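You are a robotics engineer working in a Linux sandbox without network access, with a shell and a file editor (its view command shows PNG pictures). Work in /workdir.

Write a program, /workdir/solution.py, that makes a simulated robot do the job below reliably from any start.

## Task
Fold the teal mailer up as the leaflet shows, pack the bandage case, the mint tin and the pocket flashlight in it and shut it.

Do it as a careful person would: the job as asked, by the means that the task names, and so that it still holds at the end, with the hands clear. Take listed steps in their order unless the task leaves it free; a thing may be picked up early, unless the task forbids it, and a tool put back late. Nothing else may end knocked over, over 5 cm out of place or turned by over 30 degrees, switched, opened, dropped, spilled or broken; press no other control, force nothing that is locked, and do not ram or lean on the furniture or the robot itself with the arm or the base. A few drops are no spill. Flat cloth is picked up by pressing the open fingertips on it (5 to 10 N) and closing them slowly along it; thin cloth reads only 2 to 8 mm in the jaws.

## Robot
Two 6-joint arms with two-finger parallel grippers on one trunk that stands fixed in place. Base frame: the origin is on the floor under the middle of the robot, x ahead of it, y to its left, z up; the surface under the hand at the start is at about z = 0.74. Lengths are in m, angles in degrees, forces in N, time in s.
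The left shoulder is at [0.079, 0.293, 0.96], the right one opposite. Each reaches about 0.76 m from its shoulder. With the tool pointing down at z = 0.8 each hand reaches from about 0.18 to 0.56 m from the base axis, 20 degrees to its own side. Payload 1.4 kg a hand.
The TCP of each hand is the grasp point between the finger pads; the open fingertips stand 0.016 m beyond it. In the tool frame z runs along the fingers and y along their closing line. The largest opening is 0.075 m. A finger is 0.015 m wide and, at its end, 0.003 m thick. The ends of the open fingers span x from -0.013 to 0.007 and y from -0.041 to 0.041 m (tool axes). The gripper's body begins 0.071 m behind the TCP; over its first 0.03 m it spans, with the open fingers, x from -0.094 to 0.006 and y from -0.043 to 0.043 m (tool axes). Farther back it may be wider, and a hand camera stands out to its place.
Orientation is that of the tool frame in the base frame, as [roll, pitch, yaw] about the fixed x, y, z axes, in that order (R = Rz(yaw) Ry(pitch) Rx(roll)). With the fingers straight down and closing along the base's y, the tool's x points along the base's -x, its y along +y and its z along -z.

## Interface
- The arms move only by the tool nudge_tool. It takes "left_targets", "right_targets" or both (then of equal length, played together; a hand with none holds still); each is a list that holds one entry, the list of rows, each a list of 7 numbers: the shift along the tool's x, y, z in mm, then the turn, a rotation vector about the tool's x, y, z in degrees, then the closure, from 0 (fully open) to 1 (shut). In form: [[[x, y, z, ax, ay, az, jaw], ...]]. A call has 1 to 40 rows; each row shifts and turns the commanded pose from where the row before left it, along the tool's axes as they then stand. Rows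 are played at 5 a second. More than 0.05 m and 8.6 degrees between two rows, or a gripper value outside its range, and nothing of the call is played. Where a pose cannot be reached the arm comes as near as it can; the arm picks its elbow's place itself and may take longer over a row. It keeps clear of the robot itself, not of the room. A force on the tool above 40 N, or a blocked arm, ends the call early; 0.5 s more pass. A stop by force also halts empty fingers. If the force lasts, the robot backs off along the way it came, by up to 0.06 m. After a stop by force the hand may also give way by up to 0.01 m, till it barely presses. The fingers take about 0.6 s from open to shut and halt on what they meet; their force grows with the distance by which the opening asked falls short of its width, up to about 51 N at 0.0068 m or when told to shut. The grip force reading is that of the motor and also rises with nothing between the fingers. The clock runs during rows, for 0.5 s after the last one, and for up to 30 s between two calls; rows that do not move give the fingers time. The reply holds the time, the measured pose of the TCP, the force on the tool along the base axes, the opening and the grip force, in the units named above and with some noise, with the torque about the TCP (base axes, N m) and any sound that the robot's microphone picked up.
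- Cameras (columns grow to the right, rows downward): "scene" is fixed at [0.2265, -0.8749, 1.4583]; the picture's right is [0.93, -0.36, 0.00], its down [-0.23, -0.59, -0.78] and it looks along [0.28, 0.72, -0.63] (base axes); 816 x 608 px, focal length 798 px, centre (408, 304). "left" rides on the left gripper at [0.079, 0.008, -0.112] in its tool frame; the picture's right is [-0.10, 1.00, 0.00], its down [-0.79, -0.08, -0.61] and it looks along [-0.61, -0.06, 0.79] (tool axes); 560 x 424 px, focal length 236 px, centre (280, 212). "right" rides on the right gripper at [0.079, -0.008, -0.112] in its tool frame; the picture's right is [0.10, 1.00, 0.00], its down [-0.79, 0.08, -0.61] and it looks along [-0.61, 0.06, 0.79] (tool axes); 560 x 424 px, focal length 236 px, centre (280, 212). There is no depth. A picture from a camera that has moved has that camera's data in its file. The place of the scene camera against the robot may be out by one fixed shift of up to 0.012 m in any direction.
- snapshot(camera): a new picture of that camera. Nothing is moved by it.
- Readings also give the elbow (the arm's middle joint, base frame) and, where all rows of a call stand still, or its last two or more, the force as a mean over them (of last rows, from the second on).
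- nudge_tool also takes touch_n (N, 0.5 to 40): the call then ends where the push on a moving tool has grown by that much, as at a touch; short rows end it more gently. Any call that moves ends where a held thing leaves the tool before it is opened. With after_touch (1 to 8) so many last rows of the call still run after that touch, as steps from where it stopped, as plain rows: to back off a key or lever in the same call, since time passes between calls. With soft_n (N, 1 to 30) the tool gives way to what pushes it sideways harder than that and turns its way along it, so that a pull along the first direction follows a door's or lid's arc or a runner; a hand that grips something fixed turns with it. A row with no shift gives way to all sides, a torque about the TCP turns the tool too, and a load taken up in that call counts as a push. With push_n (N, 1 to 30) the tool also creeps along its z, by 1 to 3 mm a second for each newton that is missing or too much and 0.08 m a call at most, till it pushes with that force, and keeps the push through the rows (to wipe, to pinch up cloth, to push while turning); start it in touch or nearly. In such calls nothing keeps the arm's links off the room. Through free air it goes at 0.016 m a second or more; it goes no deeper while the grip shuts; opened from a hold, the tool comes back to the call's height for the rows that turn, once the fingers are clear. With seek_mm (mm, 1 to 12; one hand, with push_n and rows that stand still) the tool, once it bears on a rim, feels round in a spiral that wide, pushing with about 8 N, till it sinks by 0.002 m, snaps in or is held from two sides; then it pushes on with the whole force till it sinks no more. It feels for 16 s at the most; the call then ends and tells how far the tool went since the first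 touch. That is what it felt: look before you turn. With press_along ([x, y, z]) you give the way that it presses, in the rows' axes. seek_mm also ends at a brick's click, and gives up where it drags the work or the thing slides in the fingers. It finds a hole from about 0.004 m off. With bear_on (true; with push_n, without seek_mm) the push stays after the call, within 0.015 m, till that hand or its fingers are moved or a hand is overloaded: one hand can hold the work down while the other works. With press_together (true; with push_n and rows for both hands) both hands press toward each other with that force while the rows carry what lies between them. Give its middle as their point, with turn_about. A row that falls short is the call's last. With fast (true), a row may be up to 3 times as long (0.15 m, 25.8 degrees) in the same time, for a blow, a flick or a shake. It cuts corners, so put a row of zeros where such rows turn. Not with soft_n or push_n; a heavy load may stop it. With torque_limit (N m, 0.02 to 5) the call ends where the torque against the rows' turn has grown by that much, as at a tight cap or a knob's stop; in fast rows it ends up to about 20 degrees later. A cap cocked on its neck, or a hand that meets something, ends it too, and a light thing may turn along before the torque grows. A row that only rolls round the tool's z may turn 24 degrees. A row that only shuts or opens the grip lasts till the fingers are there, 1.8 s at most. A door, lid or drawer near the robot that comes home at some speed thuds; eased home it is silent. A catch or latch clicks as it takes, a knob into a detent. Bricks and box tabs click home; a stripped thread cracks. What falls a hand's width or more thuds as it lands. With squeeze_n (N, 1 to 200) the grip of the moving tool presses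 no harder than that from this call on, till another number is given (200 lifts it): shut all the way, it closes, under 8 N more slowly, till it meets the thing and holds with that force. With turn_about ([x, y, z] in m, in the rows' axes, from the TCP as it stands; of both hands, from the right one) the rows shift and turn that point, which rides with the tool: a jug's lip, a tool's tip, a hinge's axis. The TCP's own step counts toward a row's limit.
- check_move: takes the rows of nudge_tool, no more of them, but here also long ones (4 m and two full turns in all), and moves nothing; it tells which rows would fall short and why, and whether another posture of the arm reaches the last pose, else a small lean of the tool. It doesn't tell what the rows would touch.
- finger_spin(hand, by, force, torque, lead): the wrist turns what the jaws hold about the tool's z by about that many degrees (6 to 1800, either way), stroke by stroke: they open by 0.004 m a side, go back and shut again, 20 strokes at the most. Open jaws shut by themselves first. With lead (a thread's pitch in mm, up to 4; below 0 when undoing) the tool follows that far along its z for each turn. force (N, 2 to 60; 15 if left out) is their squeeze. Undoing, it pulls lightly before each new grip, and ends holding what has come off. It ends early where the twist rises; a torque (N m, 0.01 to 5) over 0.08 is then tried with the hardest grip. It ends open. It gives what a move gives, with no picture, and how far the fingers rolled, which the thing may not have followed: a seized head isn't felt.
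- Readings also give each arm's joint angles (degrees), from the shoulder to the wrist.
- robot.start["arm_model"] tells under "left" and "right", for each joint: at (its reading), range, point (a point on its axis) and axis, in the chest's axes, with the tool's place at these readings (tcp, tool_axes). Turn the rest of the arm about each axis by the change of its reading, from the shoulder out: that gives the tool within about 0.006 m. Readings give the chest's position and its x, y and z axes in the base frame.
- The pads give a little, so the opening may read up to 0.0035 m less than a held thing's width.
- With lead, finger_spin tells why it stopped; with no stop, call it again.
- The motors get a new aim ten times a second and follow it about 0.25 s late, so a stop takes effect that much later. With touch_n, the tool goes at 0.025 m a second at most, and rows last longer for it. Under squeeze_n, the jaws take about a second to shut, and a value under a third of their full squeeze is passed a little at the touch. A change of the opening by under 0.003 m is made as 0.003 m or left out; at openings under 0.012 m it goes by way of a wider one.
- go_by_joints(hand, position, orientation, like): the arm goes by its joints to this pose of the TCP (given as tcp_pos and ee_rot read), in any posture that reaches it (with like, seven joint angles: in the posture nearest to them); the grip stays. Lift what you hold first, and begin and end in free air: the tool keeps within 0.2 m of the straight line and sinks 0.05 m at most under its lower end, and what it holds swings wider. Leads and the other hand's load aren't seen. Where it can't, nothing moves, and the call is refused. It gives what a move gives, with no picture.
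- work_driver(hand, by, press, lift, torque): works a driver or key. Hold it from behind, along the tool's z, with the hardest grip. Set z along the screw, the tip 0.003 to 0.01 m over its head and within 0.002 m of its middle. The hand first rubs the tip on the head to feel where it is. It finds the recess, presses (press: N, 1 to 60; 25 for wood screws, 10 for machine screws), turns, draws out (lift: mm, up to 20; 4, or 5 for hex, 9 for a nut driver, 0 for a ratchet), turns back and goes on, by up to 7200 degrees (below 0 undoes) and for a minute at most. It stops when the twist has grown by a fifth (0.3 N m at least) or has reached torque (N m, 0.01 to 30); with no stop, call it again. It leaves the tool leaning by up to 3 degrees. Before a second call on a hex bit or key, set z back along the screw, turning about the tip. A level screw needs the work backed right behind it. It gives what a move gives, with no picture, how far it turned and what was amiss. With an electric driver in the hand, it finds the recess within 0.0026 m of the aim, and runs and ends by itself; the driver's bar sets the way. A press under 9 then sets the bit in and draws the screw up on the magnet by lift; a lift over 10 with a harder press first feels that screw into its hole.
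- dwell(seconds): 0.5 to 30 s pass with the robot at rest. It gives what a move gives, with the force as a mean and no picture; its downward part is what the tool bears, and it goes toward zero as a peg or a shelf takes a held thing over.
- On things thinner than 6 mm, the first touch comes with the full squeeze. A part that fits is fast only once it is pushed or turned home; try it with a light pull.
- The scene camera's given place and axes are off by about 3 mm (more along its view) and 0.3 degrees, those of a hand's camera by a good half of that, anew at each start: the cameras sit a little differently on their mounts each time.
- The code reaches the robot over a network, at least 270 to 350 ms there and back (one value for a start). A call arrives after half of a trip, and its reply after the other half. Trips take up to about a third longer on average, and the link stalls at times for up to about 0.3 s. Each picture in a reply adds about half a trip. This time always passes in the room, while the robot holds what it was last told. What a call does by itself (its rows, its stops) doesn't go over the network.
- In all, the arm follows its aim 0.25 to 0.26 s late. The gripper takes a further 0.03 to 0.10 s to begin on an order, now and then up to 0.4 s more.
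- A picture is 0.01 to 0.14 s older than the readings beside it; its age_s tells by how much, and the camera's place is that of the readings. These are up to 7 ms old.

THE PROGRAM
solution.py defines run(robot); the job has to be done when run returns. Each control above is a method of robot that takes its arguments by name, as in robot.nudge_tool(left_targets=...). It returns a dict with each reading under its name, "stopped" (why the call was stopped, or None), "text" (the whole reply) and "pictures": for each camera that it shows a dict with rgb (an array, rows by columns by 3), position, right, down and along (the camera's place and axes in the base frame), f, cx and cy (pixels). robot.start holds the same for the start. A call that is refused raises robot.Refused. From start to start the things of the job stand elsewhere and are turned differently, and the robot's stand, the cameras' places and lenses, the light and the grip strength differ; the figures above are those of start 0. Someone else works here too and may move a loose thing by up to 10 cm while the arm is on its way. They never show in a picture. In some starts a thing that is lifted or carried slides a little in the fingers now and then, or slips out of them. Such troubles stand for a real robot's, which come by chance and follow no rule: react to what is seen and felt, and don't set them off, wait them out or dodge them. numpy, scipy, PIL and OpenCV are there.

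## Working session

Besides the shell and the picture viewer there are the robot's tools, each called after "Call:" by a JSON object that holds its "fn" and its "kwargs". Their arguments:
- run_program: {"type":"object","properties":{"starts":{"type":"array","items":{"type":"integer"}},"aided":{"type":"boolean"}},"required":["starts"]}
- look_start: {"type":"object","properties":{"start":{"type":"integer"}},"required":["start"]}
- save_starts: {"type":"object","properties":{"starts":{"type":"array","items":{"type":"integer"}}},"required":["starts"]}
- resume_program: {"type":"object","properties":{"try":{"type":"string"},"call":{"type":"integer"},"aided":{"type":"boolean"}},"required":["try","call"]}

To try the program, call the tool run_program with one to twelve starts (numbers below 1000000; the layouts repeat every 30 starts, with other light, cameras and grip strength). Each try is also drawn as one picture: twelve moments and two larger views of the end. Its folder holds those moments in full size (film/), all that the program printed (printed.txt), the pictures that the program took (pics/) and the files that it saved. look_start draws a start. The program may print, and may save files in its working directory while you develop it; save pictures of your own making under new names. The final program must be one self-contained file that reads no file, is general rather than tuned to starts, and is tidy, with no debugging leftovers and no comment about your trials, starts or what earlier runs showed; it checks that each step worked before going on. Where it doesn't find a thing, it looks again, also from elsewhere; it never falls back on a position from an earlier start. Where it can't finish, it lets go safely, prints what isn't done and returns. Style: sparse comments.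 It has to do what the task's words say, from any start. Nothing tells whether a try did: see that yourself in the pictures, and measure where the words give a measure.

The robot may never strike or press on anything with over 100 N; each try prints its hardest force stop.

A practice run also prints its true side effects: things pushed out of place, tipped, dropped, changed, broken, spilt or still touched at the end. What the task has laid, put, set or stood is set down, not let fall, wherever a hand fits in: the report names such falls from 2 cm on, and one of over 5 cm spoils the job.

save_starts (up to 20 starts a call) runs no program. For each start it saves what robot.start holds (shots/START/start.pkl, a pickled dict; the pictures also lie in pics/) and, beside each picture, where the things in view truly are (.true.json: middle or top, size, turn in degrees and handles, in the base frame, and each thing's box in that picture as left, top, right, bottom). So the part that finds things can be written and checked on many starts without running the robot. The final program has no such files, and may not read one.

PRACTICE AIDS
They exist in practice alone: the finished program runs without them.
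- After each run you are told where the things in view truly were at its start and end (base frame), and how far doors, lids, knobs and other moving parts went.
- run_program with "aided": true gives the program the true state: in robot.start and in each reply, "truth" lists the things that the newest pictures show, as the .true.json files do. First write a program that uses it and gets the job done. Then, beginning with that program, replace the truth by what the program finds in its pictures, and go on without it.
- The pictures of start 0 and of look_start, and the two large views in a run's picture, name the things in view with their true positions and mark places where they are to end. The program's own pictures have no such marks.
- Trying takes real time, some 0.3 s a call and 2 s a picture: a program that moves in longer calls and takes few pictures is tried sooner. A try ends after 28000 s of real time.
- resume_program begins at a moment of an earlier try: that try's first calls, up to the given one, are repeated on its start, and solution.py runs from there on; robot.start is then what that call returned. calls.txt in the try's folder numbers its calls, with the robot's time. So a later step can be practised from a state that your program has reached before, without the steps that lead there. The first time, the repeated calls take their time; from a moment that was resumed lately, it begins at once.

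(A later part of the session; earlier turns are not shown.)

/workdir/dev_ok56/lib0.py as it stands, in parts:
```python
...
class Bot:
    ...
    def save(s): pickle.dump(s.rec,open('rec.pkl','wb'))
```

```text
truly, parts that move: teal mailer tuck flap turns from 90 (shut) to 0 (open) degrees: -0 at the start, -0 to 130.5 on the way, 88.5 at the end; teal mailer right lid wing turns from 90 (shut) to 0 (open) degrees: 0 at the start, 0 to 172 on the way, 89.3 at the end; teal mailer lid turns from 90 (shut) to 0 (open) degrees: -0 at the start, -2.6 to 91.2 on the way, 91.1 at the end; teal mailer left inner wall turns from 90 (shut) to 0 (open) degrees: 0 at the start, 0 to 137.3 on the way, 90.8 at the end; teal mailer left wall top turns from 90 (shut) to 0 (open) degrees: 0 at the start, 0 to 90.7 on the way, 88.6 at the end; teal mailer left back ear turns from 90 (shut) to 0 (open) degrees: 0 at the start, 0 to 172 on the way, 89.6 at the end; teal mailer left outer wall turns from 90 (shut) to 0 (open) degrees: 0 at the start, 0 to 90.5 on the way, 89.6 at the end; teal mailer right back ear turns from 90 (shut) to 0 (open) degrees: 0 at the start, 0 to 172 on the way, 89.6 at the end
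The mailer is folded, packed and shut.

start 104: the program ran to its end; ended at 921 s after 481 calls; force stops 0; side effects: none; picture: runs/124_start104/film.png
truly, at the start (base frame, m): teal mailer middle [0.365, -0.061, 0.741], turned -24.0 degrees; bandage case middle [0.253, 0.18, 0.748], turned 106.0 degrees; teal mailer inside top [0.367, -0.058, 0.743], turned -24.0 degrees; mint tin middle [0.587, 0.286, 0.748], turned 30.0 degrees; pocket flashlight middle [0.373, -0.407, 0.748], turned 131.0 degrees; teal mailer left lid wing middle [0.336, 0.163, 0.741], turned to 0.0 degrees (shut 90.0, open 0.0); teal mailer left back ear middle [0.288, 0.078, 0.741], turned to 0.0 degrees (shut 90.0, open 0.0); teal mailer lid middle [0.444, 0.114, 0.741], turned to -0.0 degrees (shut 90.0, open 0.0); teal mailer back wall middle [0.405, 0.027, 0.741], turned to -0.0 degrees (shut 90.0, open 0.0); teal mailer front wall middle [0.326, -0.149, 0.741], turned to 0.0 degrees (shut 90.0, open 0.0); teal mailer left outer wall middle [0.239, -0.004, 0.741], turned to -0.0 degrees (shut 90.0, open 0.0); teal mailer left wall top middle [0.203, 0.012, 0.741], turned to -0.0 degrees (shut 90.0, open 0.0); teal mailer left inner wall middle [0.168, 0.027, 0.741], turned to -0.0 degrees (shut 90.0, open 0.0); teal mailer left front ear middle [0.21, -0.096, 0.741], turned to -0.0 degrees (shut 90.0, open 0.0); teal mailer tuck flap middle [0.482, 0.198, 0.741], turned to -0.0 degrees (shut 90.0, open 0.0); teal mailer right front ear middle [0.443, -0.201, 0.741], turned to -0.0 degrees (shut 90.0, open 0.0)
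truly, at the end (base frame, m): teal mailer left wall top middle [0.391, 0.091, 0.813], turned to 89.0 degrees (shut 90.0, open 0.0); teal mailer right wall top middle [0.433, -0.105, 0.813], turned to 88.6 degrees (shut 90.0, open 0.0); teal mailer left outer wall middle [0.391, 0.094, 0.777], turned to 89.6 degrees (shut 90.0, open 0.0); teal mailer left lid wing middle [0.394, 0.083, 0.784], turned to 90.7 degrees (shut 90.0, open 0.0); teal mailer left inner wall middle [0.392, 0.087, 0.778], turned to 90.4 degrees (shut 90.0, open 0.0); teal mailer right outer wall middle [0.433, -0.108, 0.777], turned to 89.6 degrees (shut 90.0, open 0.0); teal mailer right lid wing middle [0.432, -0.097, 0.784], turned to 89.5 degrees (shut 90.0, open 0.0); teal mailer right inner wall middle [0.432, -0.101, 0.778], turned to 90.8 degrees (shut 90.0, open 0.0); teal mailer front wall middle [0.351, -0.02, 0.777], turned to 89.3 degrees (shut 90.0, open 0.0); teal mailer tuck flap middle [0.354, -0.019, 0.776], turned to 88.4 degrees (shut 90.0, open 0.0); teal mailer lid middle [0.412, -0.007, 0.81], turned to 91.2 degrees (shut 90.0, open 0.0); teal mailer back wall middle [0.472, 0.005, 0.777], turned to 91.0 degrees (shut 90.0, open 0.0)
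truly, parts that move: teal mailer left lid wing turns from 90 (shut) to 0 (open) degrees: 0 at the start, -3.8 to 172 on the way, 90.7 at the end; teal mailer left back ear turns from 90 (shut) to 0 (open) degrees: 0 at the start, 0 to 172 on the way, 89.6 at the end; teal mailer lid turns from 90 (shut) to 0 (open) degrees: -0 at the start, -2.6 to 91.2 on the way, 91.2 at the end; teal mailer back wall turns from 90 (shut) to 0 (open) degrees: -0 at the start, -0 to 92 on the way, 91 at the end; teal mailer front wall turns from 90 (shut) to 0 (open) degrees: 0 at the start, 0 to 161.4 on the way, 89.3 at the end; teal mailer left outer wall turns from 90 (shut) to 0 (open) degrees: -0 at the start, -0.1 to 90.5 on the way, 89.6 at the end; teal mailer left wall top turns from 90 (shut) to 0 (open) degrees: -0 at the start, -0.7 to 91.1 on the way, 89 at the end; teal mailer left inner wall turns from 90 (shut) to 0 (open) degrees: -0 at the start, -0 to 138.6 on the way, 90.4 at the end
The mailer is folded, packed and shut.

start 90: the program ran to its end; ended at 896 s after 479 calls; force stops 0; side effects: none; picture: runs/124_start90/film.png
truly, at the start (base frame, m): teal mailer middle [0.404, -0.029, 0.741], turned -96.0 degrees; bandage case middle [0.353, 0.295, 0.748], turned 60.0 degrees; teal mailer inside top [0.408, -0.029, 0.743], turned -96.0 degrees; mint tin middle [0.558, 0.266, 0.748], turned 144.0 degrees; pocket flashlight middle [0.424, -0.342, 0.748], turned -22.0 degrees; teal mailer right front ear middle [0.295, -0.145, 0.741], turned to -0.0 degrees (shut 90.0, open 0.0); teal mailer right outer wall middle [0.389, -0.167, 0.741], turned to 0.0 degrees (shut 90.0, open 0.0); teal mailer left front ear middle [0.323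, 0.108, 0.741], turned to -0.0 degrees (shut 90.0, open 0.0); teal mailer right wall top middle [0.385, -0.206, 0.741], turned to 0.0 degrees (shut 90.0, open 0.0); teal mailer front wall middle [0.308, -0.018, 0.741], turned to 0.0 degrees (shut 90.0, open 0.0); teal mailer right inner wall middle [0.38, -0.244, 0.741], turned to 0.0 degrees (shut 90.0, open 0.0); teal mailer left outer wall middle [0.42, 0.109, 0.741], turned to 0.0 degrees (shut 90.0, open 0.0); teal mailer left wall top middle [0.424, 0.148, 0.741], turned to 0.0 degrees (shut 90.0, open 0.0); teal mailer left inner wall middle [0.428, 0.186, 0.741], turned to 0.0 degrees (shut 90.0, open 0.0); teal mailer right back ear middle [0.485, -0.166, 0.741], turned to 0.0 degrees (shut 90.0, open 0.0); teal mailer back wall middle [0.501, -0.04, 0.741], turned to -0.0 degrees (shut 90.0, open 0.0)
truly, at the end (base frame, m): teal mailer left wall top middle [0.37, 0.087, 0.813], turned to 86.1 degrees (shut 90.0, open 0.0); teal mailer right wall top middle [0.407, -0.11, 0.813], turned to 88.0 degrees (shut 90.0, open 0.0); teal mailer left outer wall middle [0.369, 0.09, 0.777], turned to 89.6 degrees (shut 90.0, open 0.0); teal mailer left lid wing middle [0.372, 0.079, 0.784], turned to 90.2 degrees (shut 90.0, open 0.0); teal mailer left inner wall middle [0.37, 0.083, 0.778], turned to 93.3 degrees (shut 90.0, open 0.0); teal mailer right outer wall middle [0.408, -0.114, 0.777], turned to 89.6 degrees (shut 90.0, open 0.0); teal mailer right lid wing middle [0.406, -0.102, 0.784], turned to 90.3 degrees (shut 90.0, open 0.0); teal mailer right inner wall middle [0.406, -0.107, 0.778], turned to 91.5 degrees (shut 90.0, open 0.0); teal mailer front wall middle [0.327, -0.023, 0.777], turned to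 89.3 degrees (shut 90.0, open 0.0); teal mailer lid middle [0.388, -0.012, 0.81], turned to 91.1 degrees (shut 90.0, open 0.0); teal mailer tuck flap middle [0.33, -0.023, 0.776], turned to 88.6 degrees (shut 90.0, open 0.0); teal mailer back wall middle [0.448, 0.0, 0.777], turned to 91.1 degrees (shut 90.0, open 0.0)
truly, parts that move: teal mailer right front ear turns from 90 (shut) to 0 (open) degrees: -0 at the start, -78.9 to 165.7 on the way, 89.6 at the end; teal mailer right outer wall turns from 90 (shut) to 0 (open) degrees: 0 at the start, 0 to 90.4 on the way, 89.6 at the end; teal mailer left front ear turns from 90 (shut) to 0 (open) degrees: -0 at the start, -78.9 to 166.8 on the way, 89.7 at the end; teal mailer right wall top turns from 90 (shut) to 0 (open) degrees: 0 at the start, -0.7 to 90.2 on the way, 88 at the end; teal mailer front wall turns from 90 (shut) to 0 (open) degrees: 0 at the start, 0 to 161.6 on the way, 89.3 at the end; teal mailer right inner wall turns from 90 (shut) to 0 (open) degrees: 0 at the start, 0 to 138.8 on the way, 91.5 at the end; teal mailer left outer wall turns from 90 (shut) to 0 (open) degrees: 0 at the start, 0 to 90.5 on the way, 89.6 at the end; teal mailer left wall top turns from 90 (shut) to 0 (open) degrees: 0 at the start, -0.5 to 88.2 on the way, 86.1 at the end
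The mailer is folded, packed and shut.

start 92: the program ran to its end; ended at 995 s after 564 calls; force stops 0; side effects: none; picture: runs/124_start92/film.png
truly, at the start (base frame, m): teal mailer middle [0.509, 0.031, 0.741], turned 46.0 degrees; bandage case middle [0.391, 0.438, 0.748], turned 139.0 degrees; teal mailer inside top [0.506, 0.033, 0.743], turned 46.0 degrees; mint tin middle [0.57, 0.286, 0.748], turned -32.0 degrees; pocket flashlight middle [0.401, -0.323, 0.748], turned -91.0 degrees; teal mailer tuck flap middle [0.304, 0.227, 0.741], turned to -0.0 degrees (shut 90.0, open 0.0); teal mailer lid middle [0.37, 0.164, 0.741], turned to -0.0 degrees (shut 90.0, open 0.0); teal mailer left inner wall middle [0.36, -0.125, 0.741], turned to 0.0 degrees (shut 90.0, open 0.0); teal mailer right lid wing middle [0.452, 0.25, 0.741], turned to 0.0 degrees (shut 90.0, open 0.0); teal mailer left wall top middle [0.386, -0.098, 0.741], turned to 0.0 degrees (shut 90.0, open 0.0); teal mailer left outer wall middle [0.413, -0.07, 0.741], turned to 0.0 degrees (shut 90.0, open 0.0); teal mailer left lid wing middle [0.288, 0.078, 0.741], turned to 0.0 degrees (shut 90.0, open 0.0); teal mailer left back ear middle [0.352, 0.005, 0.741], turned to 0.0 degrees (shut 90.0, open 0.0); teal mailer back wall middle [0.439, 0.098, 0.741], turned to -0.0 degrees (shut 90.0, open 0.0); teal mailer right back ear middle [0.528, 0.189, 0.741], turned to 0.0 degrees (shut 90.0, open 0.0); teal mailer left front ear middle [0.49, -0.128, 0.741], turned to -0.0 degrees (shut 90.0, open 0.0)
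truly, at the end (base frame, m): teal mailer left wall top middle [0.399, 0.085, 0.813], turned to 87.3 degrees (shut 90.0, open 0.0); teal mailer right wall top middle [0.43, -0.113, 0.813], turned to 89.2 degrees (shut 90.0, open 0.0); teal mailer left outer wall middle [0.399, 0.088, 0.777], turned to 89.6 degrees (shut 90.0, open 0.0); teal mailer left lid wing middle [0.401, 0.077, 0.784], turned to 89.2 degrees (shut 90.0, open 0.0); teal mailer left inner wall middle [0.4, 0.081, 0.778], turned to 92.1 degrees (shut 90.0, open 0.0); teal mailer right outer wall middle [0.43, -0.117, 0.777], turned to 89.6 degrees (shut 90.0, open 0.0); teal mailer right lid wing middle [0.429, -0.105, 0.784], turned to 89.2 degrees (shut 90.0, open 0.0); teal mailer right inner wall middle [0.429, -0.109, 0.778], turned to 90.3 degrees (shut 90.0, open 0.0); teal mailer front wall middle [0.353, -0.024, 0.777], turned to 89.3 degrees (shut 90.0, open 0.0); teal mailer tuck flap middle [0.356, -0.023, 0.776], turned to 88.5 degrees (shut 90.0, open 0.0); teal mailer lid middle [0.415, -0.014, 0.81], turned to 91.1 degrees (shut 90.0, open 0.0); teal mailer back wall middle [0.474, -0.005, 0.777], turned to 91.1 degrees (shut 90.0, open 0.0); leaflet middle [0.748, -0.375, 0.873], turned -98.0 degrees
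truly, parts that move: teal mailer tuck flap turns from 90 (shut) to 0 (open) degrees: -0 at the start, -0 to 127.5 on the way, 88.5 at the end; teal mailer lid turns from 90 (shut) to 0 (open) degrees: -0 at the start, -2 to 91.2 on the way, 91.1 at the end; teal mailer left inner wall turns from 90 (shut) to 0 (open) degrees: 0 at the start, 0 to 137.8 on the way, 92.1 at the end; teal mailer right lid wing turns from 90 (shut) to 0 (open) degrees: 0 at the start, 0 to 172 on the way, 89.2 at the end; teal mailer left wall top turns from 90 (shut) to 0 (open) degrees: 0 at the start, -0.8 to 89.7 on the way, 87.3 at the end; teal mailer left outer wall turns from 90 (shut) to 0 (open) degrees: 0 at the start, 0 to 90.5 on the way, 89.6 at the end; teal mailer left lid wing turns from 90 (shut) to 0 (open) degrees: 0 at the start, -4.9 to 172 on the way, 89.2 at the end; teal mailer left back ear turns from 90 (shut) to 0 (open) degrees: 0 at the start, 0 to 172 on the way, 89.6 at the end
The mailer is folded, packed and shut.

start 96: the program ran to its end; ended at 884 s after 464 calls; force stops 0; side effects: none; picture: runs/124_start96/film.png
truly, at the start (base frame, m): teal mailer middle [0.418, -0.1, 0.741], turned -102.0 degrees; bandage case middle [0.536, 0.272, 0.748], turned 95.0 degrees; teal mailer inside top [0.422, -0.101, 0.743], turned -102.0 degrees; mint tin middle [0.644, 0.124, 0.748], turned 175.0 degrees; pocket flashlight middle [0.492, -0.415, 0.748], turned 37.0 degrees; teal mailer right front ear middle [0.297, -0.205, 0.741], turned to -0.0 degrees (shut 90.0, open 0.0); teal mailer front wall middle [0.323, -0.08, 0.741], turned to 0.0 degrees (shut 90.0, open 0.0); teal mailer right outer wall middle [0.388, -0.236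, 0.741], turned to 0.0 degrees (shut 90.0, open 0.0); teal mailer right wall top middle [0.38, -0.274, 0.741], turned to 0.0 degrees (shut 90.0, open 0.0); teal mailer right inner wall middle [0.372, -0.312, 0.741], turned to 0.0 degrees (shut 90.0, open 0.0); teal mailer left front ear middle [0.351, 0.045, 0.741], turned to -0.0 degrees (shut 90.0, open 0.0); teal mailer right back ear middle [0.484, -0.246, 0.741], turned to 0.0 degrees (shut 90.0, open 0.0); teal mailer back wall middle [0.513, -0.121, 0.741], turned to -0.0 degrees (shut 90.0, open 0.0); teal mailer left outer wall middle [0.447, 0.035, 0.741], turned to 0.0 degrees (shut 90.0, open 0.0); teal mailer left wall top middle [0.456, 0.073, 0.741], turned to 0.0 degrees (shut 90.0, open 0.0); teal mailer left back ear middle [0.538, 0.004, 0.741], turned to 0.0 degrees (shut 90.0, open 0.0)
truly, at the end (base frame, m): teal mailer left wall top middle [0.388, 0.082, 0.813], turned to 84.1 degrees (shut 90.0, open 0.0); teal mailer right wall top middle [0.424, -0.115, 0.813], turned to 88.0 degrees (shut 90.0, open 0.0); teal mailer left outer wall middle [0.387, 0.085, 0.777], turned to 89.6 degrees (shut 90.0, open 0.0); teal mailer right outer wall middle [0.425, -0.119, 0.777], turned to 89.6 degrees (shut 90.0, open 0.0); teal mailer right lid wing middle [0.424, -0.107, 0.784], turned to 89.7 degrees (shut 90.0, open 0.0); teal mailer right inner wall middle [0.424, -0.112, 0.778], turned to 91.4 degrees (shut 90.0, open 0.0); teal mailer left lid wing middle [0.391, 0.074, 0.784], turned to 90.8 degrees (shut 90.0, open 0.0); teal mailer left inner wall middle [0.389, 0.078, 0.778], turned to 95.3 degrees (shut 90.0, open 0.0); teal mailer front wall middle [0.345, -0.028, 0.777], turned to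 89.3 degrees (shut 90.0, open 0.0); teal mailer tuck flap middle [0.348, -0.027, 0.776], turned to 88.6 degrees (shut 90.0, open 0.0); teal mailer lid middle [0.406, -0.017, 0.81], turned to 91.1 degrees (shut 90.0, open 0.0); teal mailer back wall middle [0.466, -0.006, 0.777], turned to 91.1 degrees (shut 90.0, open 0.0)
truly, parts that move: teal mailer right front ear turns from 90 (shut) to 0 (open) degrees: -0 at the start, -78.9 to 166.1 on the way, 89.6 at the end; teal mailer front wall turns from 90 (shut) to 0 (open) degrees: 0 at the start, 0 to 161.6 on the way, 89.3 at the end; teal mailer right outer wall turns from 90 (shut) to 0 (open) degrees: 0 at the start, 0 to 90.4 on the way, 89.6 at the end; teal mailer right wall top turns from 90 (shut) to 0 (open) degrees: 0 at the start, -0.6 to 89.8 on the way, 88 at the end; teal mailer right inner wall turns from 90 (shut) to 0 (open) degrees: 0 at the start, 0 to 138.5 on the way, 91.4 at the end; teal mailer left front ear turns from 90 (shut) to 0 (open) degrees: -0 at the start, -78.9 to 166.7 on the way, 89.7 at the end; teal mailer right back ear turns from 90 (shut) to 0 (open) degrees: 0 at the start, 0 to 172 on the way, 89.6 at the end; teal mailer back wall turns from 90 (shut) to 0 (open) degrees: -0 at the start, -0 to 92.1 on the way, 91.1 at the end
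The mailer is folded, packed and shut.

start 98: the program ran to its end; ended at 871 s after 405 calls; force stops 0; side effects: none; picture: runs/124_start98/film.png
truly, at the start (base frame, m): teal mailer middle [0.32, 0.07, 0.741], turned -96.0 degrees; bandage case middle [0.322, 0.437, 0.748], turned 51.0 degrees; teal mailer inside top [0.324, 0.07, 0.743], turned -96.0 degrees; mint tin middle [0.483, 0.277, 0.748], turned 130.0 degrees; pocket flashlight middle [0.311, -0.382, 0.748], turned 20.0 degrees; teal mailer right outer wall middle [0.305, -0.068, 0.741], turned to 0.0 degrees (shut 90.0, open 0.0); teal mailer right wall top middle [0.301, -0.106, 0.741], turned to 0.0 degrees (shut 90.0, open 0.0); teal mailer right front ear middle [0.212, -0.046, 0.741], turned to -0.0 degrees (shut 90.0, open 0.0); teal mailer right inner wall middle [0.297, -0.144, 0.741], turned to 0.0 degrees (shut 90.0, open 0.0); teal mailer right back ear middle [0.402, -0.067, 0.741], turned to 0.0 degrees (shut 90.0, open 0.0); teal mailer left outer wall middle [0.335, 0.209, 0.741], turned to 0.0 degrees (shut 90.0, open 0.0); teal mailer left wall top middle [0.339, 0.247, 0.741], turned to 0.0 degrees (shut 90.0, open 0.0); teal mailer left inner wall middle [0.343, 0.285, 0.741], turned to 0.0 degrees (shut 90.0, open 0.0); teal mailer front wall middle [0.224, 0.081, 0.741], turned to 0.0 degrees (shut 90.0, open 0.0); teal mailer left front ear middle [0.239, 0.208, 0.741], turned to -0.0 degrees (shut 90.0, open 0.0); teal mailer left back ear middle [0.429, 0.187, 0.741], turned to 0.0 degrees (shut 90.0, open 0.0)
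truly, at the end (base frame, m): teal mailer middle [0.39, 0.026, 0.742], turned -82.0 degrees; bandage case middle [0.322, 0.437, 0.748], turned 51.0 degrees; teal mailer inside top [0.394, 0.026, 0.743], turned -82.0 degrees; mint tin middle [0.509, 0.321, 0.748], turned -177.0 degrees; pocket flashlight middle [0.343, -0.384, 0.748], turned -18.0 degrees; teal mailer left front ear middle [0.343, 0.117, 0.775], turned to 97.8 degrees (shut 90.0, open 0.0); teal mailer left back ear middle [0.443, 0.14, 0.785], turned to 77.5 degrees (shut 90.0, open 0.0); teal mailer left outer wall middle [0.37, 0.164, 0.742], turned to 0.1 degrees (shut 90.0, open 0.0); teal mailer left wall top middle [0.365, 0.202, 0.742], turned to 2.2 degrees (shut 90.0, open 0.0); teal mailer left inner wall middle [0.361, 0.233, 0.763], turned to 34.8 degrees (shut 90.0, open 0.0); teal mailer left lid wing middle [0.53, 0.165, 0.83], turned to -0.8 degrees (shut 90.0, open 0.0); teal mailer front wall middle [0.33, 0.018, 0.777], turned to 91.4 degrees (shut 90.0, open 0.0); teal mailer back wall middle [0.477, 0.038, 0.766], turned to 42.5 degrees (shut 90.0, open 0.0); teal mailer lid middle [0.546, 0.048, 0.83], turned to 0.0 degrees (shut 90.0, open 0.0); teal mailer right inner wall middle [0.411, -0.125, 0.796], turned to 73.7 degrees (shut 90.0, open 0.0); teal mailer right front ear middle [0.37, -0.074, 0.775], turned to 97.9 degrees (shut 90.0, open 0.0)
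truly, parts that move: teal mailer right outer wall turns from 90 (shut) to 0 (open) degrees: 0 at the start, 0 to 90.4 on the way, 69.1 at the end; teal mailer right wall top turns from 90 (shut) to 0 (open) degrees: 0 at the start, 0 to 70.4 on the way, 37.5 at the end; teal mailer right front ear turns from 90 (shut) to 0 (open) degrees: -0 at the start, -78.9 to 163.2 on the way, 97.9 at the end; teal mailer right inner wall turns from 90 (shut) to 0 (open) degrees: 0 at the start, 0 to 139.1 on the way, 73.7 at the end; teal mailer right back ear turns from 90 (shut) to 0 (open) degrees: 0 at the start, 0 to 172 on the way, 93.7 at the end; teal mailer left outer wall turns from 90 (shut) to 0 (open) degrees: 0 at the start, -0.1 to 1.6 on the way, 0.1 at the end; teal mailer left wall top turns from 90 (shut) to 0 (open) degrees: 0 at the start, 0 to 14.5 on the way, 2.2 at the end; teal mailer left inner wall turns from 90 (shut) to 0 (open) degrees: 0 at the start, 0 to 73.7 on the way, 34.8 at the end
Stopped: the right side would not close. Not done: close the sides, pack the bandage case, pack the mint tin, pack the pocket flashlight, fold the right wing, fold the left wing, fold the tuck, shut the lid

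start 91: the program ran to its end; ended at 889 s after 488 calls; force stops 0; side effects: none; picture: runs/124_start91/film.png
truly, at the start (base frame, m): teal mailer middle [0.314, 0.168, 0.741], turned -92.0 degrees; bandage case middle [0.294, 0.521, 0.748], turned -12.0 degrees; teal mailer inside top [0.318, 0.167, 0.743], turned -92.0 degrees; mint tin middle [0.484, 0.387, 0.748], turned -33.0 degrees; pocket flashlight middle [0.208, -0.18, 0.748], turned 30.0 degrees; teal mailer right outer wall middle [0.308, 0.029, 0.741], turned to 0.0 degrees (shut 90.0, open 0.0); teal mailer left inner wall middle [0.323, 0.383, 0.741], turned to 0.0 degrees (shut 90.0, open 0.0); teal mailer right wall top middle [0.306, -0.01, 0.741], turned to 0.0 degrees (shut 90.0, open 0.0); teal mailer right front ear middle [0.213, 0.044, 0.741], turned to -0.0 degrees (shut 90.0, open 0.0); teal mailer right inner wall middle [0.305, -0.048, 0.741], turned to 0.0 degrees (shut 90.0, open 0.0); teal mailer left wall top middle [0.322, 0.345, 0.741], turned to 0.0 degrees (shut 90.0, open 0.0); teal mailer left outer wall middle [0.32, 0.306, 0.741], turned to 0.0 degrees (shut 90.0, open 0.0); teal mailer right back ear middle [0.404, 0.036, 0.741], turned to 0.0 degrees (shut 90.0, open 0.0); teal mailer front wall middle [0.217, 0.172, 0.741], turned to 0.0 degrees (shut 90.0, open 0.0); teal mailer left back ear middle [0.415, 0.291, 0.741], turned to 0.0 degrees (shut 90.0, open 0.0); teal mailer left front ear middle [0.224, 0.299, 0.741], turned to -0.0 degrees (shut 90.0, open 0.0)
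truly, at the end (base frame, m): teal mailer left wall top middle [0.368, 0.088, 0.813], turned to 88.4 degrees (shut 90.0, open 0.0); teal mailer right wall top middle [0.412, -0.108, 0.813], turned to 89.1 degrees (shut 90.0, open 0.0); teal mailer left outer wall middle [0.367, 0.091, 0.777], turned to 89.6 degrees (shut 90.0, open 0.0); teal mailer left lid wing middle [0.371, 0.08, 0.784], turned to 89.2 degrees (shut 90.0, open 0.0); teal mailer left inner wall middle [0.369, 0.084, 0.778], turned to 91.0 degrees (shut 90.0, open 0.0); teal mailer right outer wall middle [0.412, -0.111, 0.777], turned to 89.6 degrees (shut 90.0, open 0.0); teal mailer right lid wing middle [0.411, -0.099, 0.784], turned to 90.5 degrees (shut 90.0, open 0.0); teal mailer right inner wall middle [0.411, -0.104, 0.778], turned to 90.3 degrees (shut 90.0, open 0.0); teal mailer front wall middle [0.329, -0.024, 0.777], turned to 89.3 degrees (shut 90.0, open 0.0); teal mailer tuck flap middle [0.332, -0.023, 0.776], turned to 88.5 degrees (shut 90.0, open 0.0); teal mailer lid middle [0.39, -0.01, 0.81], turned to 91.2 degrees (shut 90.0, open 0.0); teal mailer back wall middle [0.449, 0.003, 0.777], turned to 91.0 degrees (shut 90.0, open 0.0); leaflet middle [0.739, -0.274, 0.873], turned -97.0 degrees
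truly, parts that move: teal mailer right outer wall turns from 90 (shut) to 0 (open) degrees: 0 at the start, 0 to 90.4 on the way, 89.6 at the end; teal mailer left inner wall turns from 90 (shut) to 0 (open) degrees: 0 at the start, 0 to 139.7 on the way, 91 at the end; teal mailer right wall top turns from 90 (shut) to 0 (open) degrees: 0 at the start, -0.6 to 91.2 on the way, 89.1 at the end; teal mailer right front ear turns from 90 (shut) to 0 (open) degrees: -0 at the start, -78.9 to 166.6 on the way, 89.6 at the end; teal mailer right inner wall turns from 90 (shut) to 0 (open) degrees: 0 at the start, -0.1 to 137.9 on the way, 90.3 at the end; teal mailer left wall top turns from 90 (shut) to 0 (open) degrees: 0 at the start, -0.5 to 90.8 on the way, 88.4 at the end; teal mailer left outer wall turns from 90 (shut) to 0 (open) degrees: 0 at the start, 0 to 90.5 on the way, 89.6 at the end; teal mailer right back ear turns from 90 (shut) to 0 (open) degrees: 0 at the start, 0 to 172 on the way, 89.5 at the end
The mailer is folded, packed and shut.
```

View /workdir/runs/124_start95/film.png

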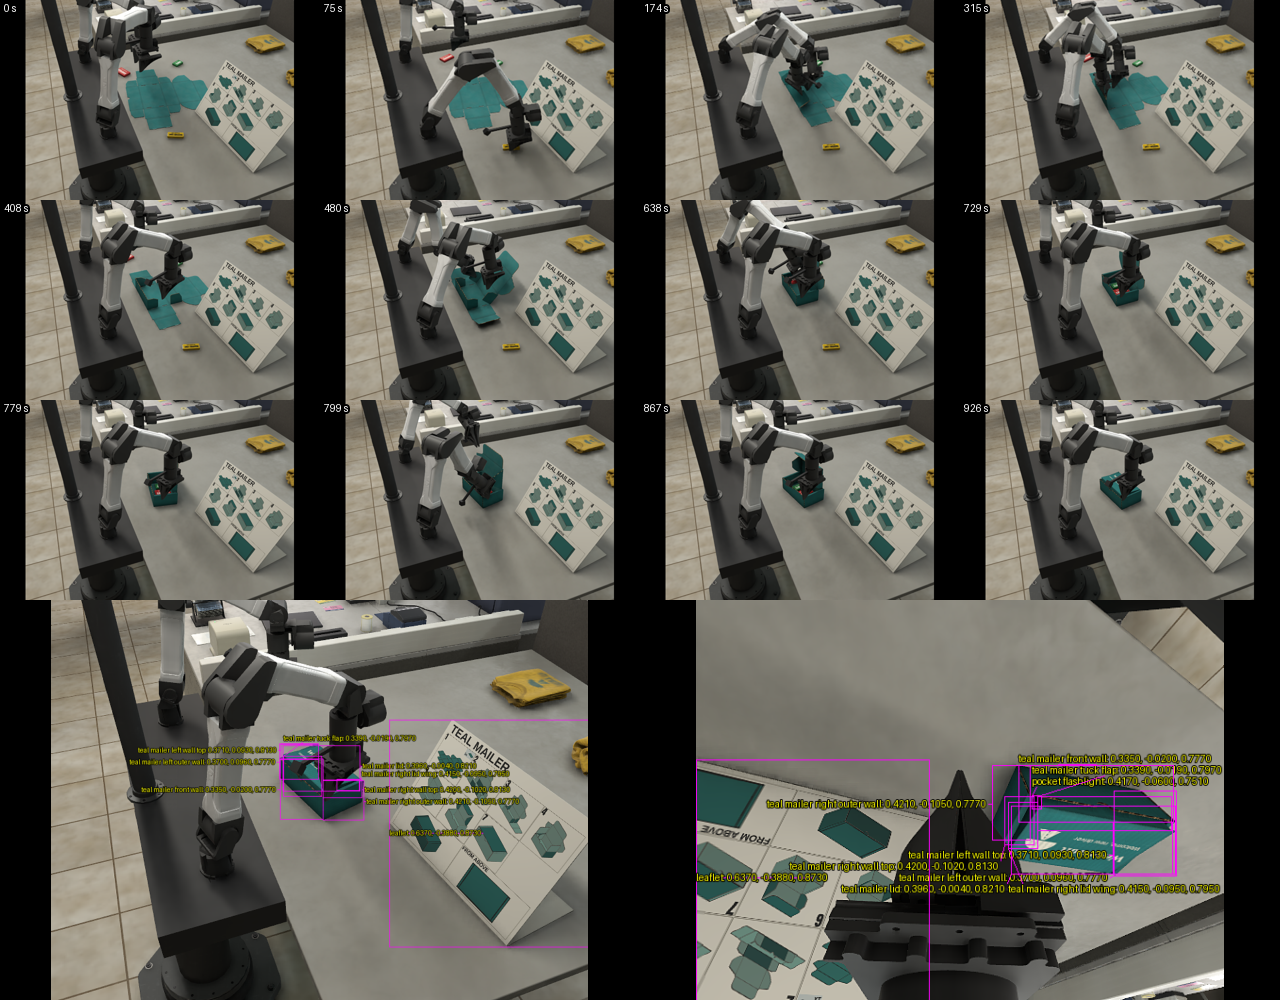

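```bash
cd /workdir; cp /tmp/final_124.py tmp/final_124.py; ls runs/124_start95 runs/124_start95/film; ls runs/124_start95/pics | tail -50 | tr '\n' ' '; tail -75 runs/124_start95/calls.txt | cut -c1-170
```

```text
runs/124_start95:
calls.txt
film
film.png
pics
printed.txt
solution.py

runs/124_start95/film:
00_0s.png
01_75s.png
02_174s.png
03_315s.png
04_408s.png
05_480s.png
06_638s.png
07_729s.png
08_779s.png
09_799s.png
10_867s.png
11_926s.png
444_left.json 444_left.png 445_right.json 445_right.png 447_scene.json 447_scene.png 448_right.json 448_right.png 453_scene.json 453_scene.png 454_right.json 454_right.png 457_scene.json 457_scene.png 458_left.json 458_left.png 470_scene.json 470_scene.png 471_left.json 471_left.png 472_right.json 472_right.png 474_scene.json 474_scene.png 475_left.json 475_left.png 479_scene.json 479_scene.png 480_right.json 480_right.png 490_scene.json 490_scene.png 491_left.json 491_left.png 492_right.json 492_right.png 494_scene.json 494_scene.png 495_left.json 495_left.png 501_scene.json 501_scene.png 502_right.json 502_right.png 521_scene.json 521_scene.png 522_left.json 522_left.png 523_right.json 523_right.png 422 785.6 s nudge_tool
423 786.7 s nudge_tool
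424 789.3 s nudge_tool
425 792.2 s nudge_tool
426 792.5 s snapshot
427 793.0 s snapshot
428 794.8 s nudge_tool
429 798.7 s nudge_tool
430 799.0 s snapshot
431 799.5 s snapshot
432 801.7 s nudge_tool
433 803.3 s nudge_tool
434 804.8 s nudge_tool
435 806.2 s nudge_tool
436 807.7 s nudge_tool
437 808.9 s nudge_tool
438 811.2 s nudge_tool
439 813.8 s nudge_tool
440 820.1 s nudge_tool
441 823.1 s nudge_tool
442 827.2 s nudge_tool
443 827.5 s snapshot
444 828.0 s snapshot
445 828.5 s snapshot
446 831.9 s nudge_tool
447 832.2 s snapshot
448 832.7 s snapshot
449 834.9 s nudge_tool
450 836.9 s nudge_tool
451 841.7 s nudge_tool
452 842.0 s snapshot
453 842.5 s snapshot
454 845.1 s nudge_tool
455 847.7 s nudge_tool
456 851.4 s nudge_tool
457 853.0 s nudge_tool
458 854.4 s nudge_tool
459 856.0 s nudge_tool
460 858.6 s nudge_tool
461 861.5 s nudge_tool
462 866.8 s nudge_tool
463 867.1 s snapshot
464 867.6 s snapshot
465 868.1 s snapshot
466 872.1 s nudge_tool
467 872.4 s snapshot
468 872.9 s snapshot
469 875.1 s nudge_tool
470 876.1 s nudge_tool
471 877.1 s nudge_tool
472 879.2 s nudge_tool
473 883.5 s nudge_tool
474 883.9 s snapshot
475 884.4 s snapshot
476 887.1 s nudge_tool
477 888.8 s nudge_tool
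478 890.6 s nudge_tool
479 891.9 s nudge_tool
480 893.8 s nudge_tool
481 895.0 s nudge_tool
482 896.3 s nudge_tool
483 898.7 s nudge_tool
484 900.5 s nudge_tool
485 901.7 s nudge_tool
486 903.0 s nudge_tool
487 904.0 s nudge_tool
488 905.2 s nudge_tool
489 907.8 s nudge_tool
490 911.5 s nudge_tool
491 913.5 s nudge_tool
492 916.4 s nudge_tool
493 924.1 s nudge_tool
494 924.4 s snapshot
495 924.9 s snapshot
496 925.4 s snapshot
```

```bash
cd /workdir; python3 - <<'E'
from PIL import Image
d='runs/124_start95/pics/'
names=['490_scene','491_left','492_right','501_scene','502_right','495_left','521_scene','522_left','523_right']
W=Image.new('RGB',(560*3,424*3))
for i,n in enumerate(names):
    im=Image.open(d+n+'.png')
    if 'scene' in n: im=im.crop((250,120,530,332)).resize((560,424),Image.LANCZOS)
    W.paste(im,(i%3*560,i//3*424))
W.save('tmp/v95.png')
E
cat tmp/ins.py; cat src/dbg.py | head -120
```

```text
import sys,glob,pickle;sys.path.insert(0,'/workdir/dev')
from sol import *
for d in sys.argv[1:]:
    L=[l.split() for l in open(d+'/log.txt') if l.startswith('CK') and ' wing' in l]
    if not L: continue
    c=pickle.load(open(f'{d}/ck_{int(L[0][1]):03d}.pkl','rb'));T=c['T'];m=T['teal mailer'];o=[]
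    for it in SLOTS:
        t=T[it];p=(V(*t['centre'])-V(*m['centre']))*1000@Rz(m['yaw']);k=wrap(t['yaw']-m['yaw']-90,180);e=abs(p[0])+ITEMS[it][2]/2*cosd(k)+ITEMS[it][1]/2*abs(sind(k))
        o.append(f"{p[0]:4.0f},{p[1]:3.0f},{k:3.0f} e{e:.0f}")
    print(d[5:].ljust(13),' | '.join(o),[l.split('|')[0].strip() for l in open(d+'/log.txt') if l.startswith('  home')])
import pickle,inspect
class Debug:
    """mixin: logs, truth comparison, checkpoints"""
    T=None
    def __init__(s,robot,ck=None):
        s.calls=0;s.T={};s.fresh={};s.told={};s.said={};s.warned=-1;s.file=open('log.txt','a')
        s.adrift=set()
        if ck: s.__dict__.update(pickle.load(open(ck,'rb')));s.robot=robot;s.last=robot.start;s.truth(robot.start)
        else: s.truth(robot.start);super().__init__(robot)
    def truth(s,r):
        if r.get('truth') is not None: s.fresh={t['name'].replace('teal mailer ',''):t for t in r['truth']};s.T.update(s.fresh)
    def log(s,*a): print(*['('+','.join(f'{v:.0f}' for v in x.ravel())+')' if isinstance(x,np.ndarray) else float(f'{x:.3g}') if isinstance(x,float) else x for x in a],file=s.file,flush=True)
    def call(s,control,**kw):
        if control=='nudge_tool' and getattr(s,'probe',0): s.probing(kw)
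        r=super().call(control,**kw);s.calls+=1;s.truth(r)
        if r.get('stopped'): s.log('STOP',s.calls,r['stopped'][11:75])
        for k,v in r.items():
            if 'left_tcp_pos' in r and k not in('stopped','text','time_s','truth','pictures','arm_model','taken','stops so far') and not k.startswith(('left_','right_','chest','stopped')) and 'joints allow' not in k: s.log('EXTRA',s.calls,k[:60],str(v)[:260])
        return r
    def probing(s,kw):
        hs=[h for h in HANDS if h+'_targets' in kw];hit=None
        for d in(30,20,10):
            t={h+'_targets':[[np.r_[s.cmd[h].pose[1].T@V(0,SIDE[h]*d/len(hs),0),0,0,0,s.goal(h).jaw].round(4).tolist()]+kw[h+'_targets'][0][:39]] for h in hs}
            r=s.robot.check_move(**t);s.calls+=1;t=' '.join(str(v) for k,v in r.items() if 'short' in k)
            if 'other arm' not in t: break
            hit=d,re.findall(r'row (\d+): the arm would meet the other',t)[:2]
        if hit: s.log('NEAR',s.calls,hit,len(kw[hs[0]+'_targets'][0]),[f.function for f in inspect.stack()[3:6]])
    def move(s,ways,*a,**kw):
        h=list(ways)[0]
        if getattr(s,'slips',0) and kw.get('carrying') and inspect.stack()[1].function=='pack' and len(ways[h])==3:
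            u=s.slips.pop(0)
            if u is not None:
                i=int(u);g=ways[h][i].toward(ways[h][min(2,i+1)],u-i);super().move({h:ways[h][:i+1]+[g]},step=25)
                super().move({h:[g.but(jaw=0)]*3+[g]},hold=3);s.log('INJECT slip',u);raise Trouble('the held thing left the tool')
        return super().move(ways,*a,**kw)
    def log_limit(s,h,q,g):
        c=s.chain[h]
        if (c.margin(q)<1 or q[2]<27) and s.warned!=s.calls: s.warned=s.calls;s.log('LIMIT',s.calls,h,q,g.tip())
    def ang(s):
        ab=lambda n:''.join(w[0] for w in n.split()).upper()
        m=s.T.get('teal mailer')
        if not m: return ''
        new={ab(n):t['now'] for n,t in sorted(s.fresh.items()) if 'now' in t and abs(t['now']-s.told.get(ab(n),0))>(.7 if ab(n)=='FW' and 75<t['now']<100 else 2.5)};s.told.update(new)
        e=V(m['centre'][0]*1000,m['centre'][1]*1000,m['yaw'])-s.box();e[2]=wrap(e[2])
        return "| T{:+.0f},{:+.0f},{:+.0f}".format(*e)+(f" t{m['tilt']}" if m['tilt'] else '')+''.join(f" {k}={v:.0f}" for k,v in new.items())
    def tab(s,h):
        g=lambda n:s.T.get(f'{h} {n}',{}).get('now',0);o,t,i=g('outer wall'),g('wall top'),g('inner wall')
        p=V(103.2,1.25)+71.1*ray(o)+6.8*ray(o+t)+72.9*ray(o+t+i)
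        return f'tab {p[0]:.1f},{p[1]:.1f} o{o:.1f} t{t:.0f} g{s.opening(h):.1f}/{s.last[h+"_gripper_force"]:.0f} F'+','.join(f'{v:.0f}' for v in s.force(h)@Rz(s.box()[2])*V(SIDE[h],1,1))+f" FW{s.T.get('front wall',{}).get('now',0):.0f} BW{s.T.get('back wall',{}).get('now',0):.0f}"
    def show(s,views):
        tag=inspect.stack()[2].function;ims=[]
        for v in views:
            im=np.clip(v.image*130,0,255).astype(np.uint8)
            for u in outline(v,s.from_box(v,s.x),s.angles())[2]: cv2.circle(im,tuple(np.round(u*8).astype(int).tolist()),8,(255,0,0),-1,cv2.LINE_AA,3)
            ims.append(cv2.resize(im,None,fx=424/v.h,fy=424/v.h))
        cv2.imwrite(f'v{s.calls:03d}_{tag}.png',np.hstack(ims)[...,::-1])
        ab=lambda n:''.join(w[0] for w in n.split()) if ' ' in n else n
        new={k:v for k,v in s.angles().items() if abs(v-s.said.get(k,0))>2.5};s.said.update(new)
        s.log('look',s.calls,tag,f'{s.stray(views)*100:.1f}%',s.box(),' '.join(f'{ab(k)}={v:.0f}' for k,v in new.items()),s.ang())
    def check(s,name):
        d={k:v for k,v in s.__dict__.items() if k not in('robot','file','last') and not callable(v)}
        pickle.dump(d,open(f'ck_{s.calls:03d}.pkl','wb'));s.log('CK',s.calls,name,f"{s.last['time_s']:.0f}s")
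    def item_error(s,item,pose):
        t=s.fresh.get(item)
        if t is None or pose is None: return ''
        e=V(t['centre'][0]*1000,t['centre'][1]*1000,t['yaw'])-pose;e[2]=wrap(e[2],180)
        return 'T{:+.0f},{:+.0f},{:+.0f} z{:.0f}'.format(*e,t['centre'][2]*1000-748)+(f" tilt{t['tilt']}" if t['tilt'] else '')
    def peek(s,*names):
        if not getattr(s,'peeking',0): return
        views=[s.view(n) for n in names];ims=[cv2.resize(np.clip(v.image*130,0,255).astype(np.uint8),None,fx=424/v.h,fy=424/v.h) for v in views]
        cv2.imwrite(f'p{s.calls:03d}.png',np.hstack(ims)[...,::-1]);s.log('peek',s.calls,*[x for h in names if h in HANDS for x in(s.tip_in_box(h),s.force(h),s.opening(h))],s.ang())
```

View /workdir/tmp/v95.png

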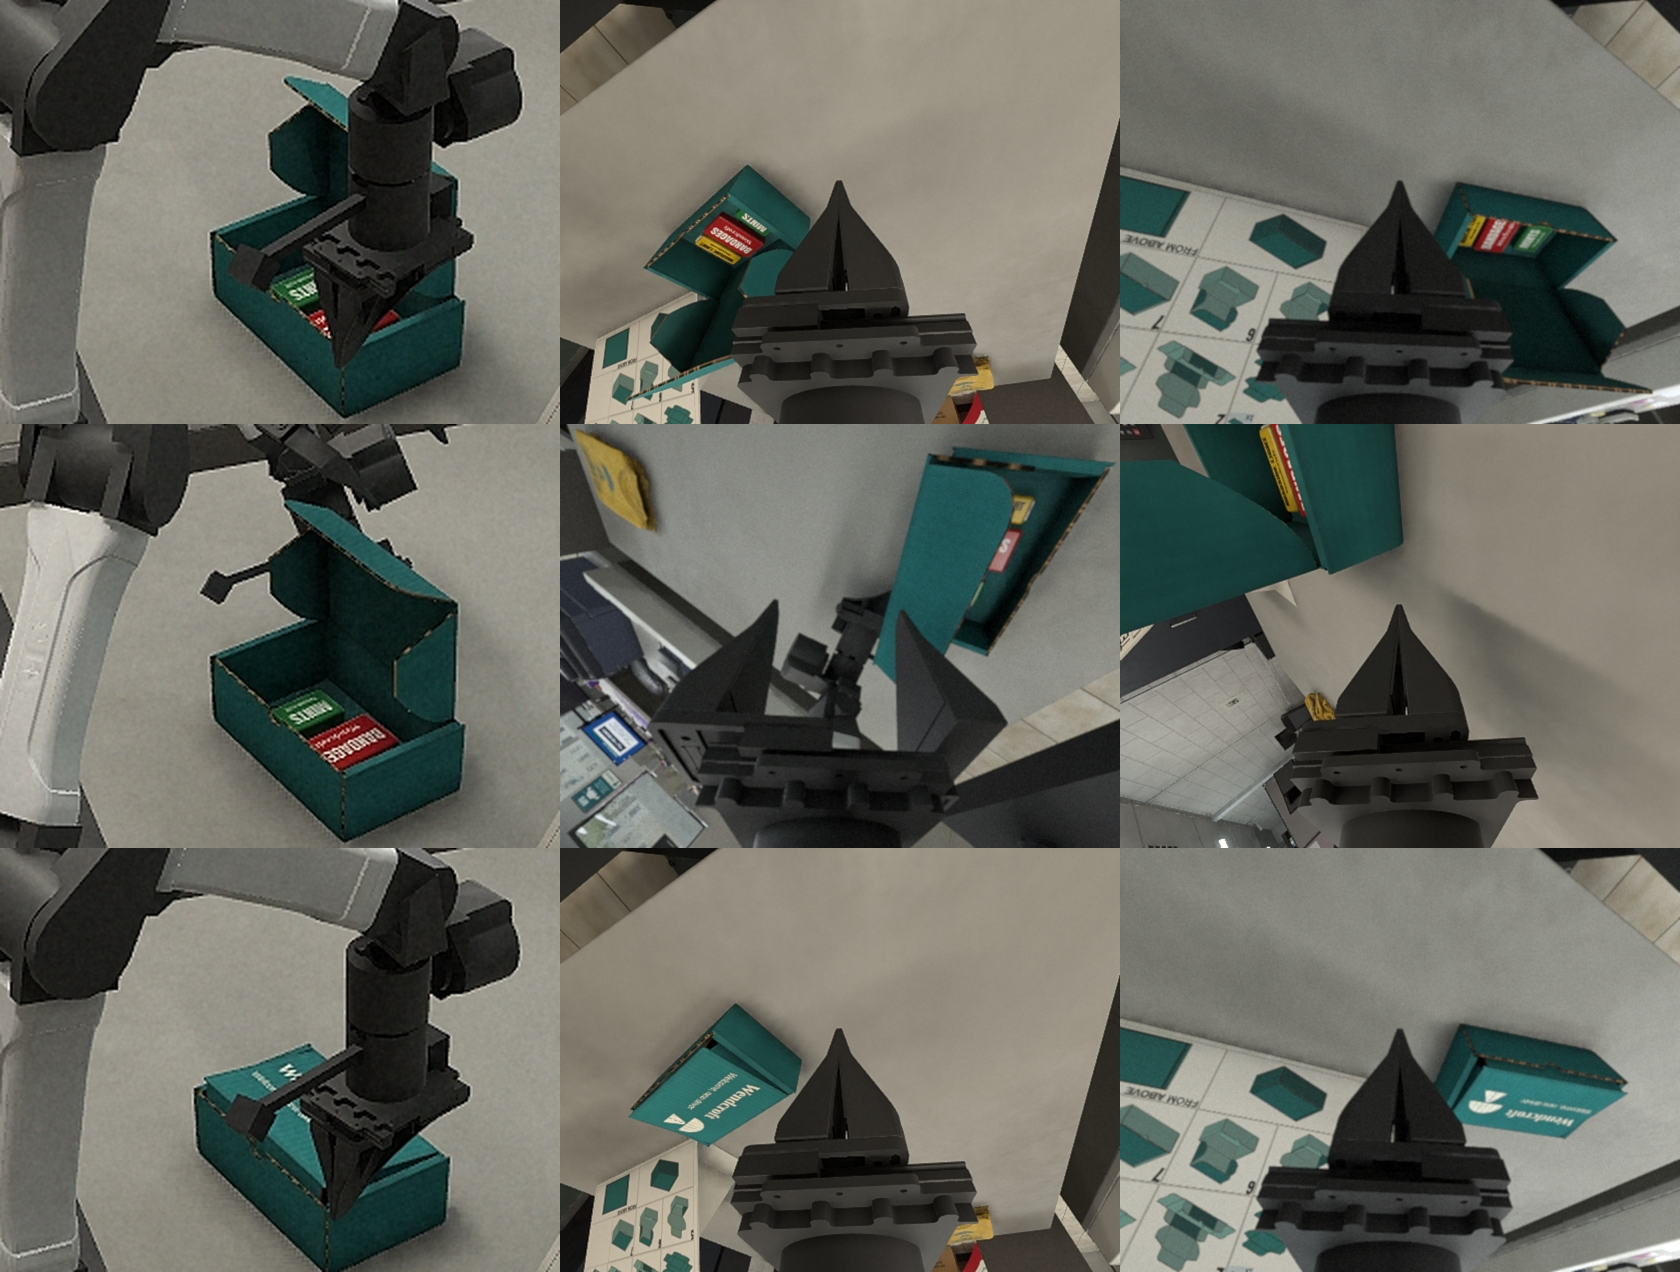

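```bash
cd /workdir; cat > solution.py <<'E'
def show(r):
    for t in r.get('truth') or []:
        print(t['name'].replace('teal mailer ',''),[round(1000*v,1) for v in t['centre']],t.get('yaw'),t.get('tilt'),t.get('now'))
def run(robot):
    r=robot.start
    for k in r:
        if k not in('truth','pictures','text','arm_model'): print(k,r[k])
    for c in('scene','left','right'):
        print('--',c);show(robot.snapshot(camera=c))
E
```

```text
(no output)
```

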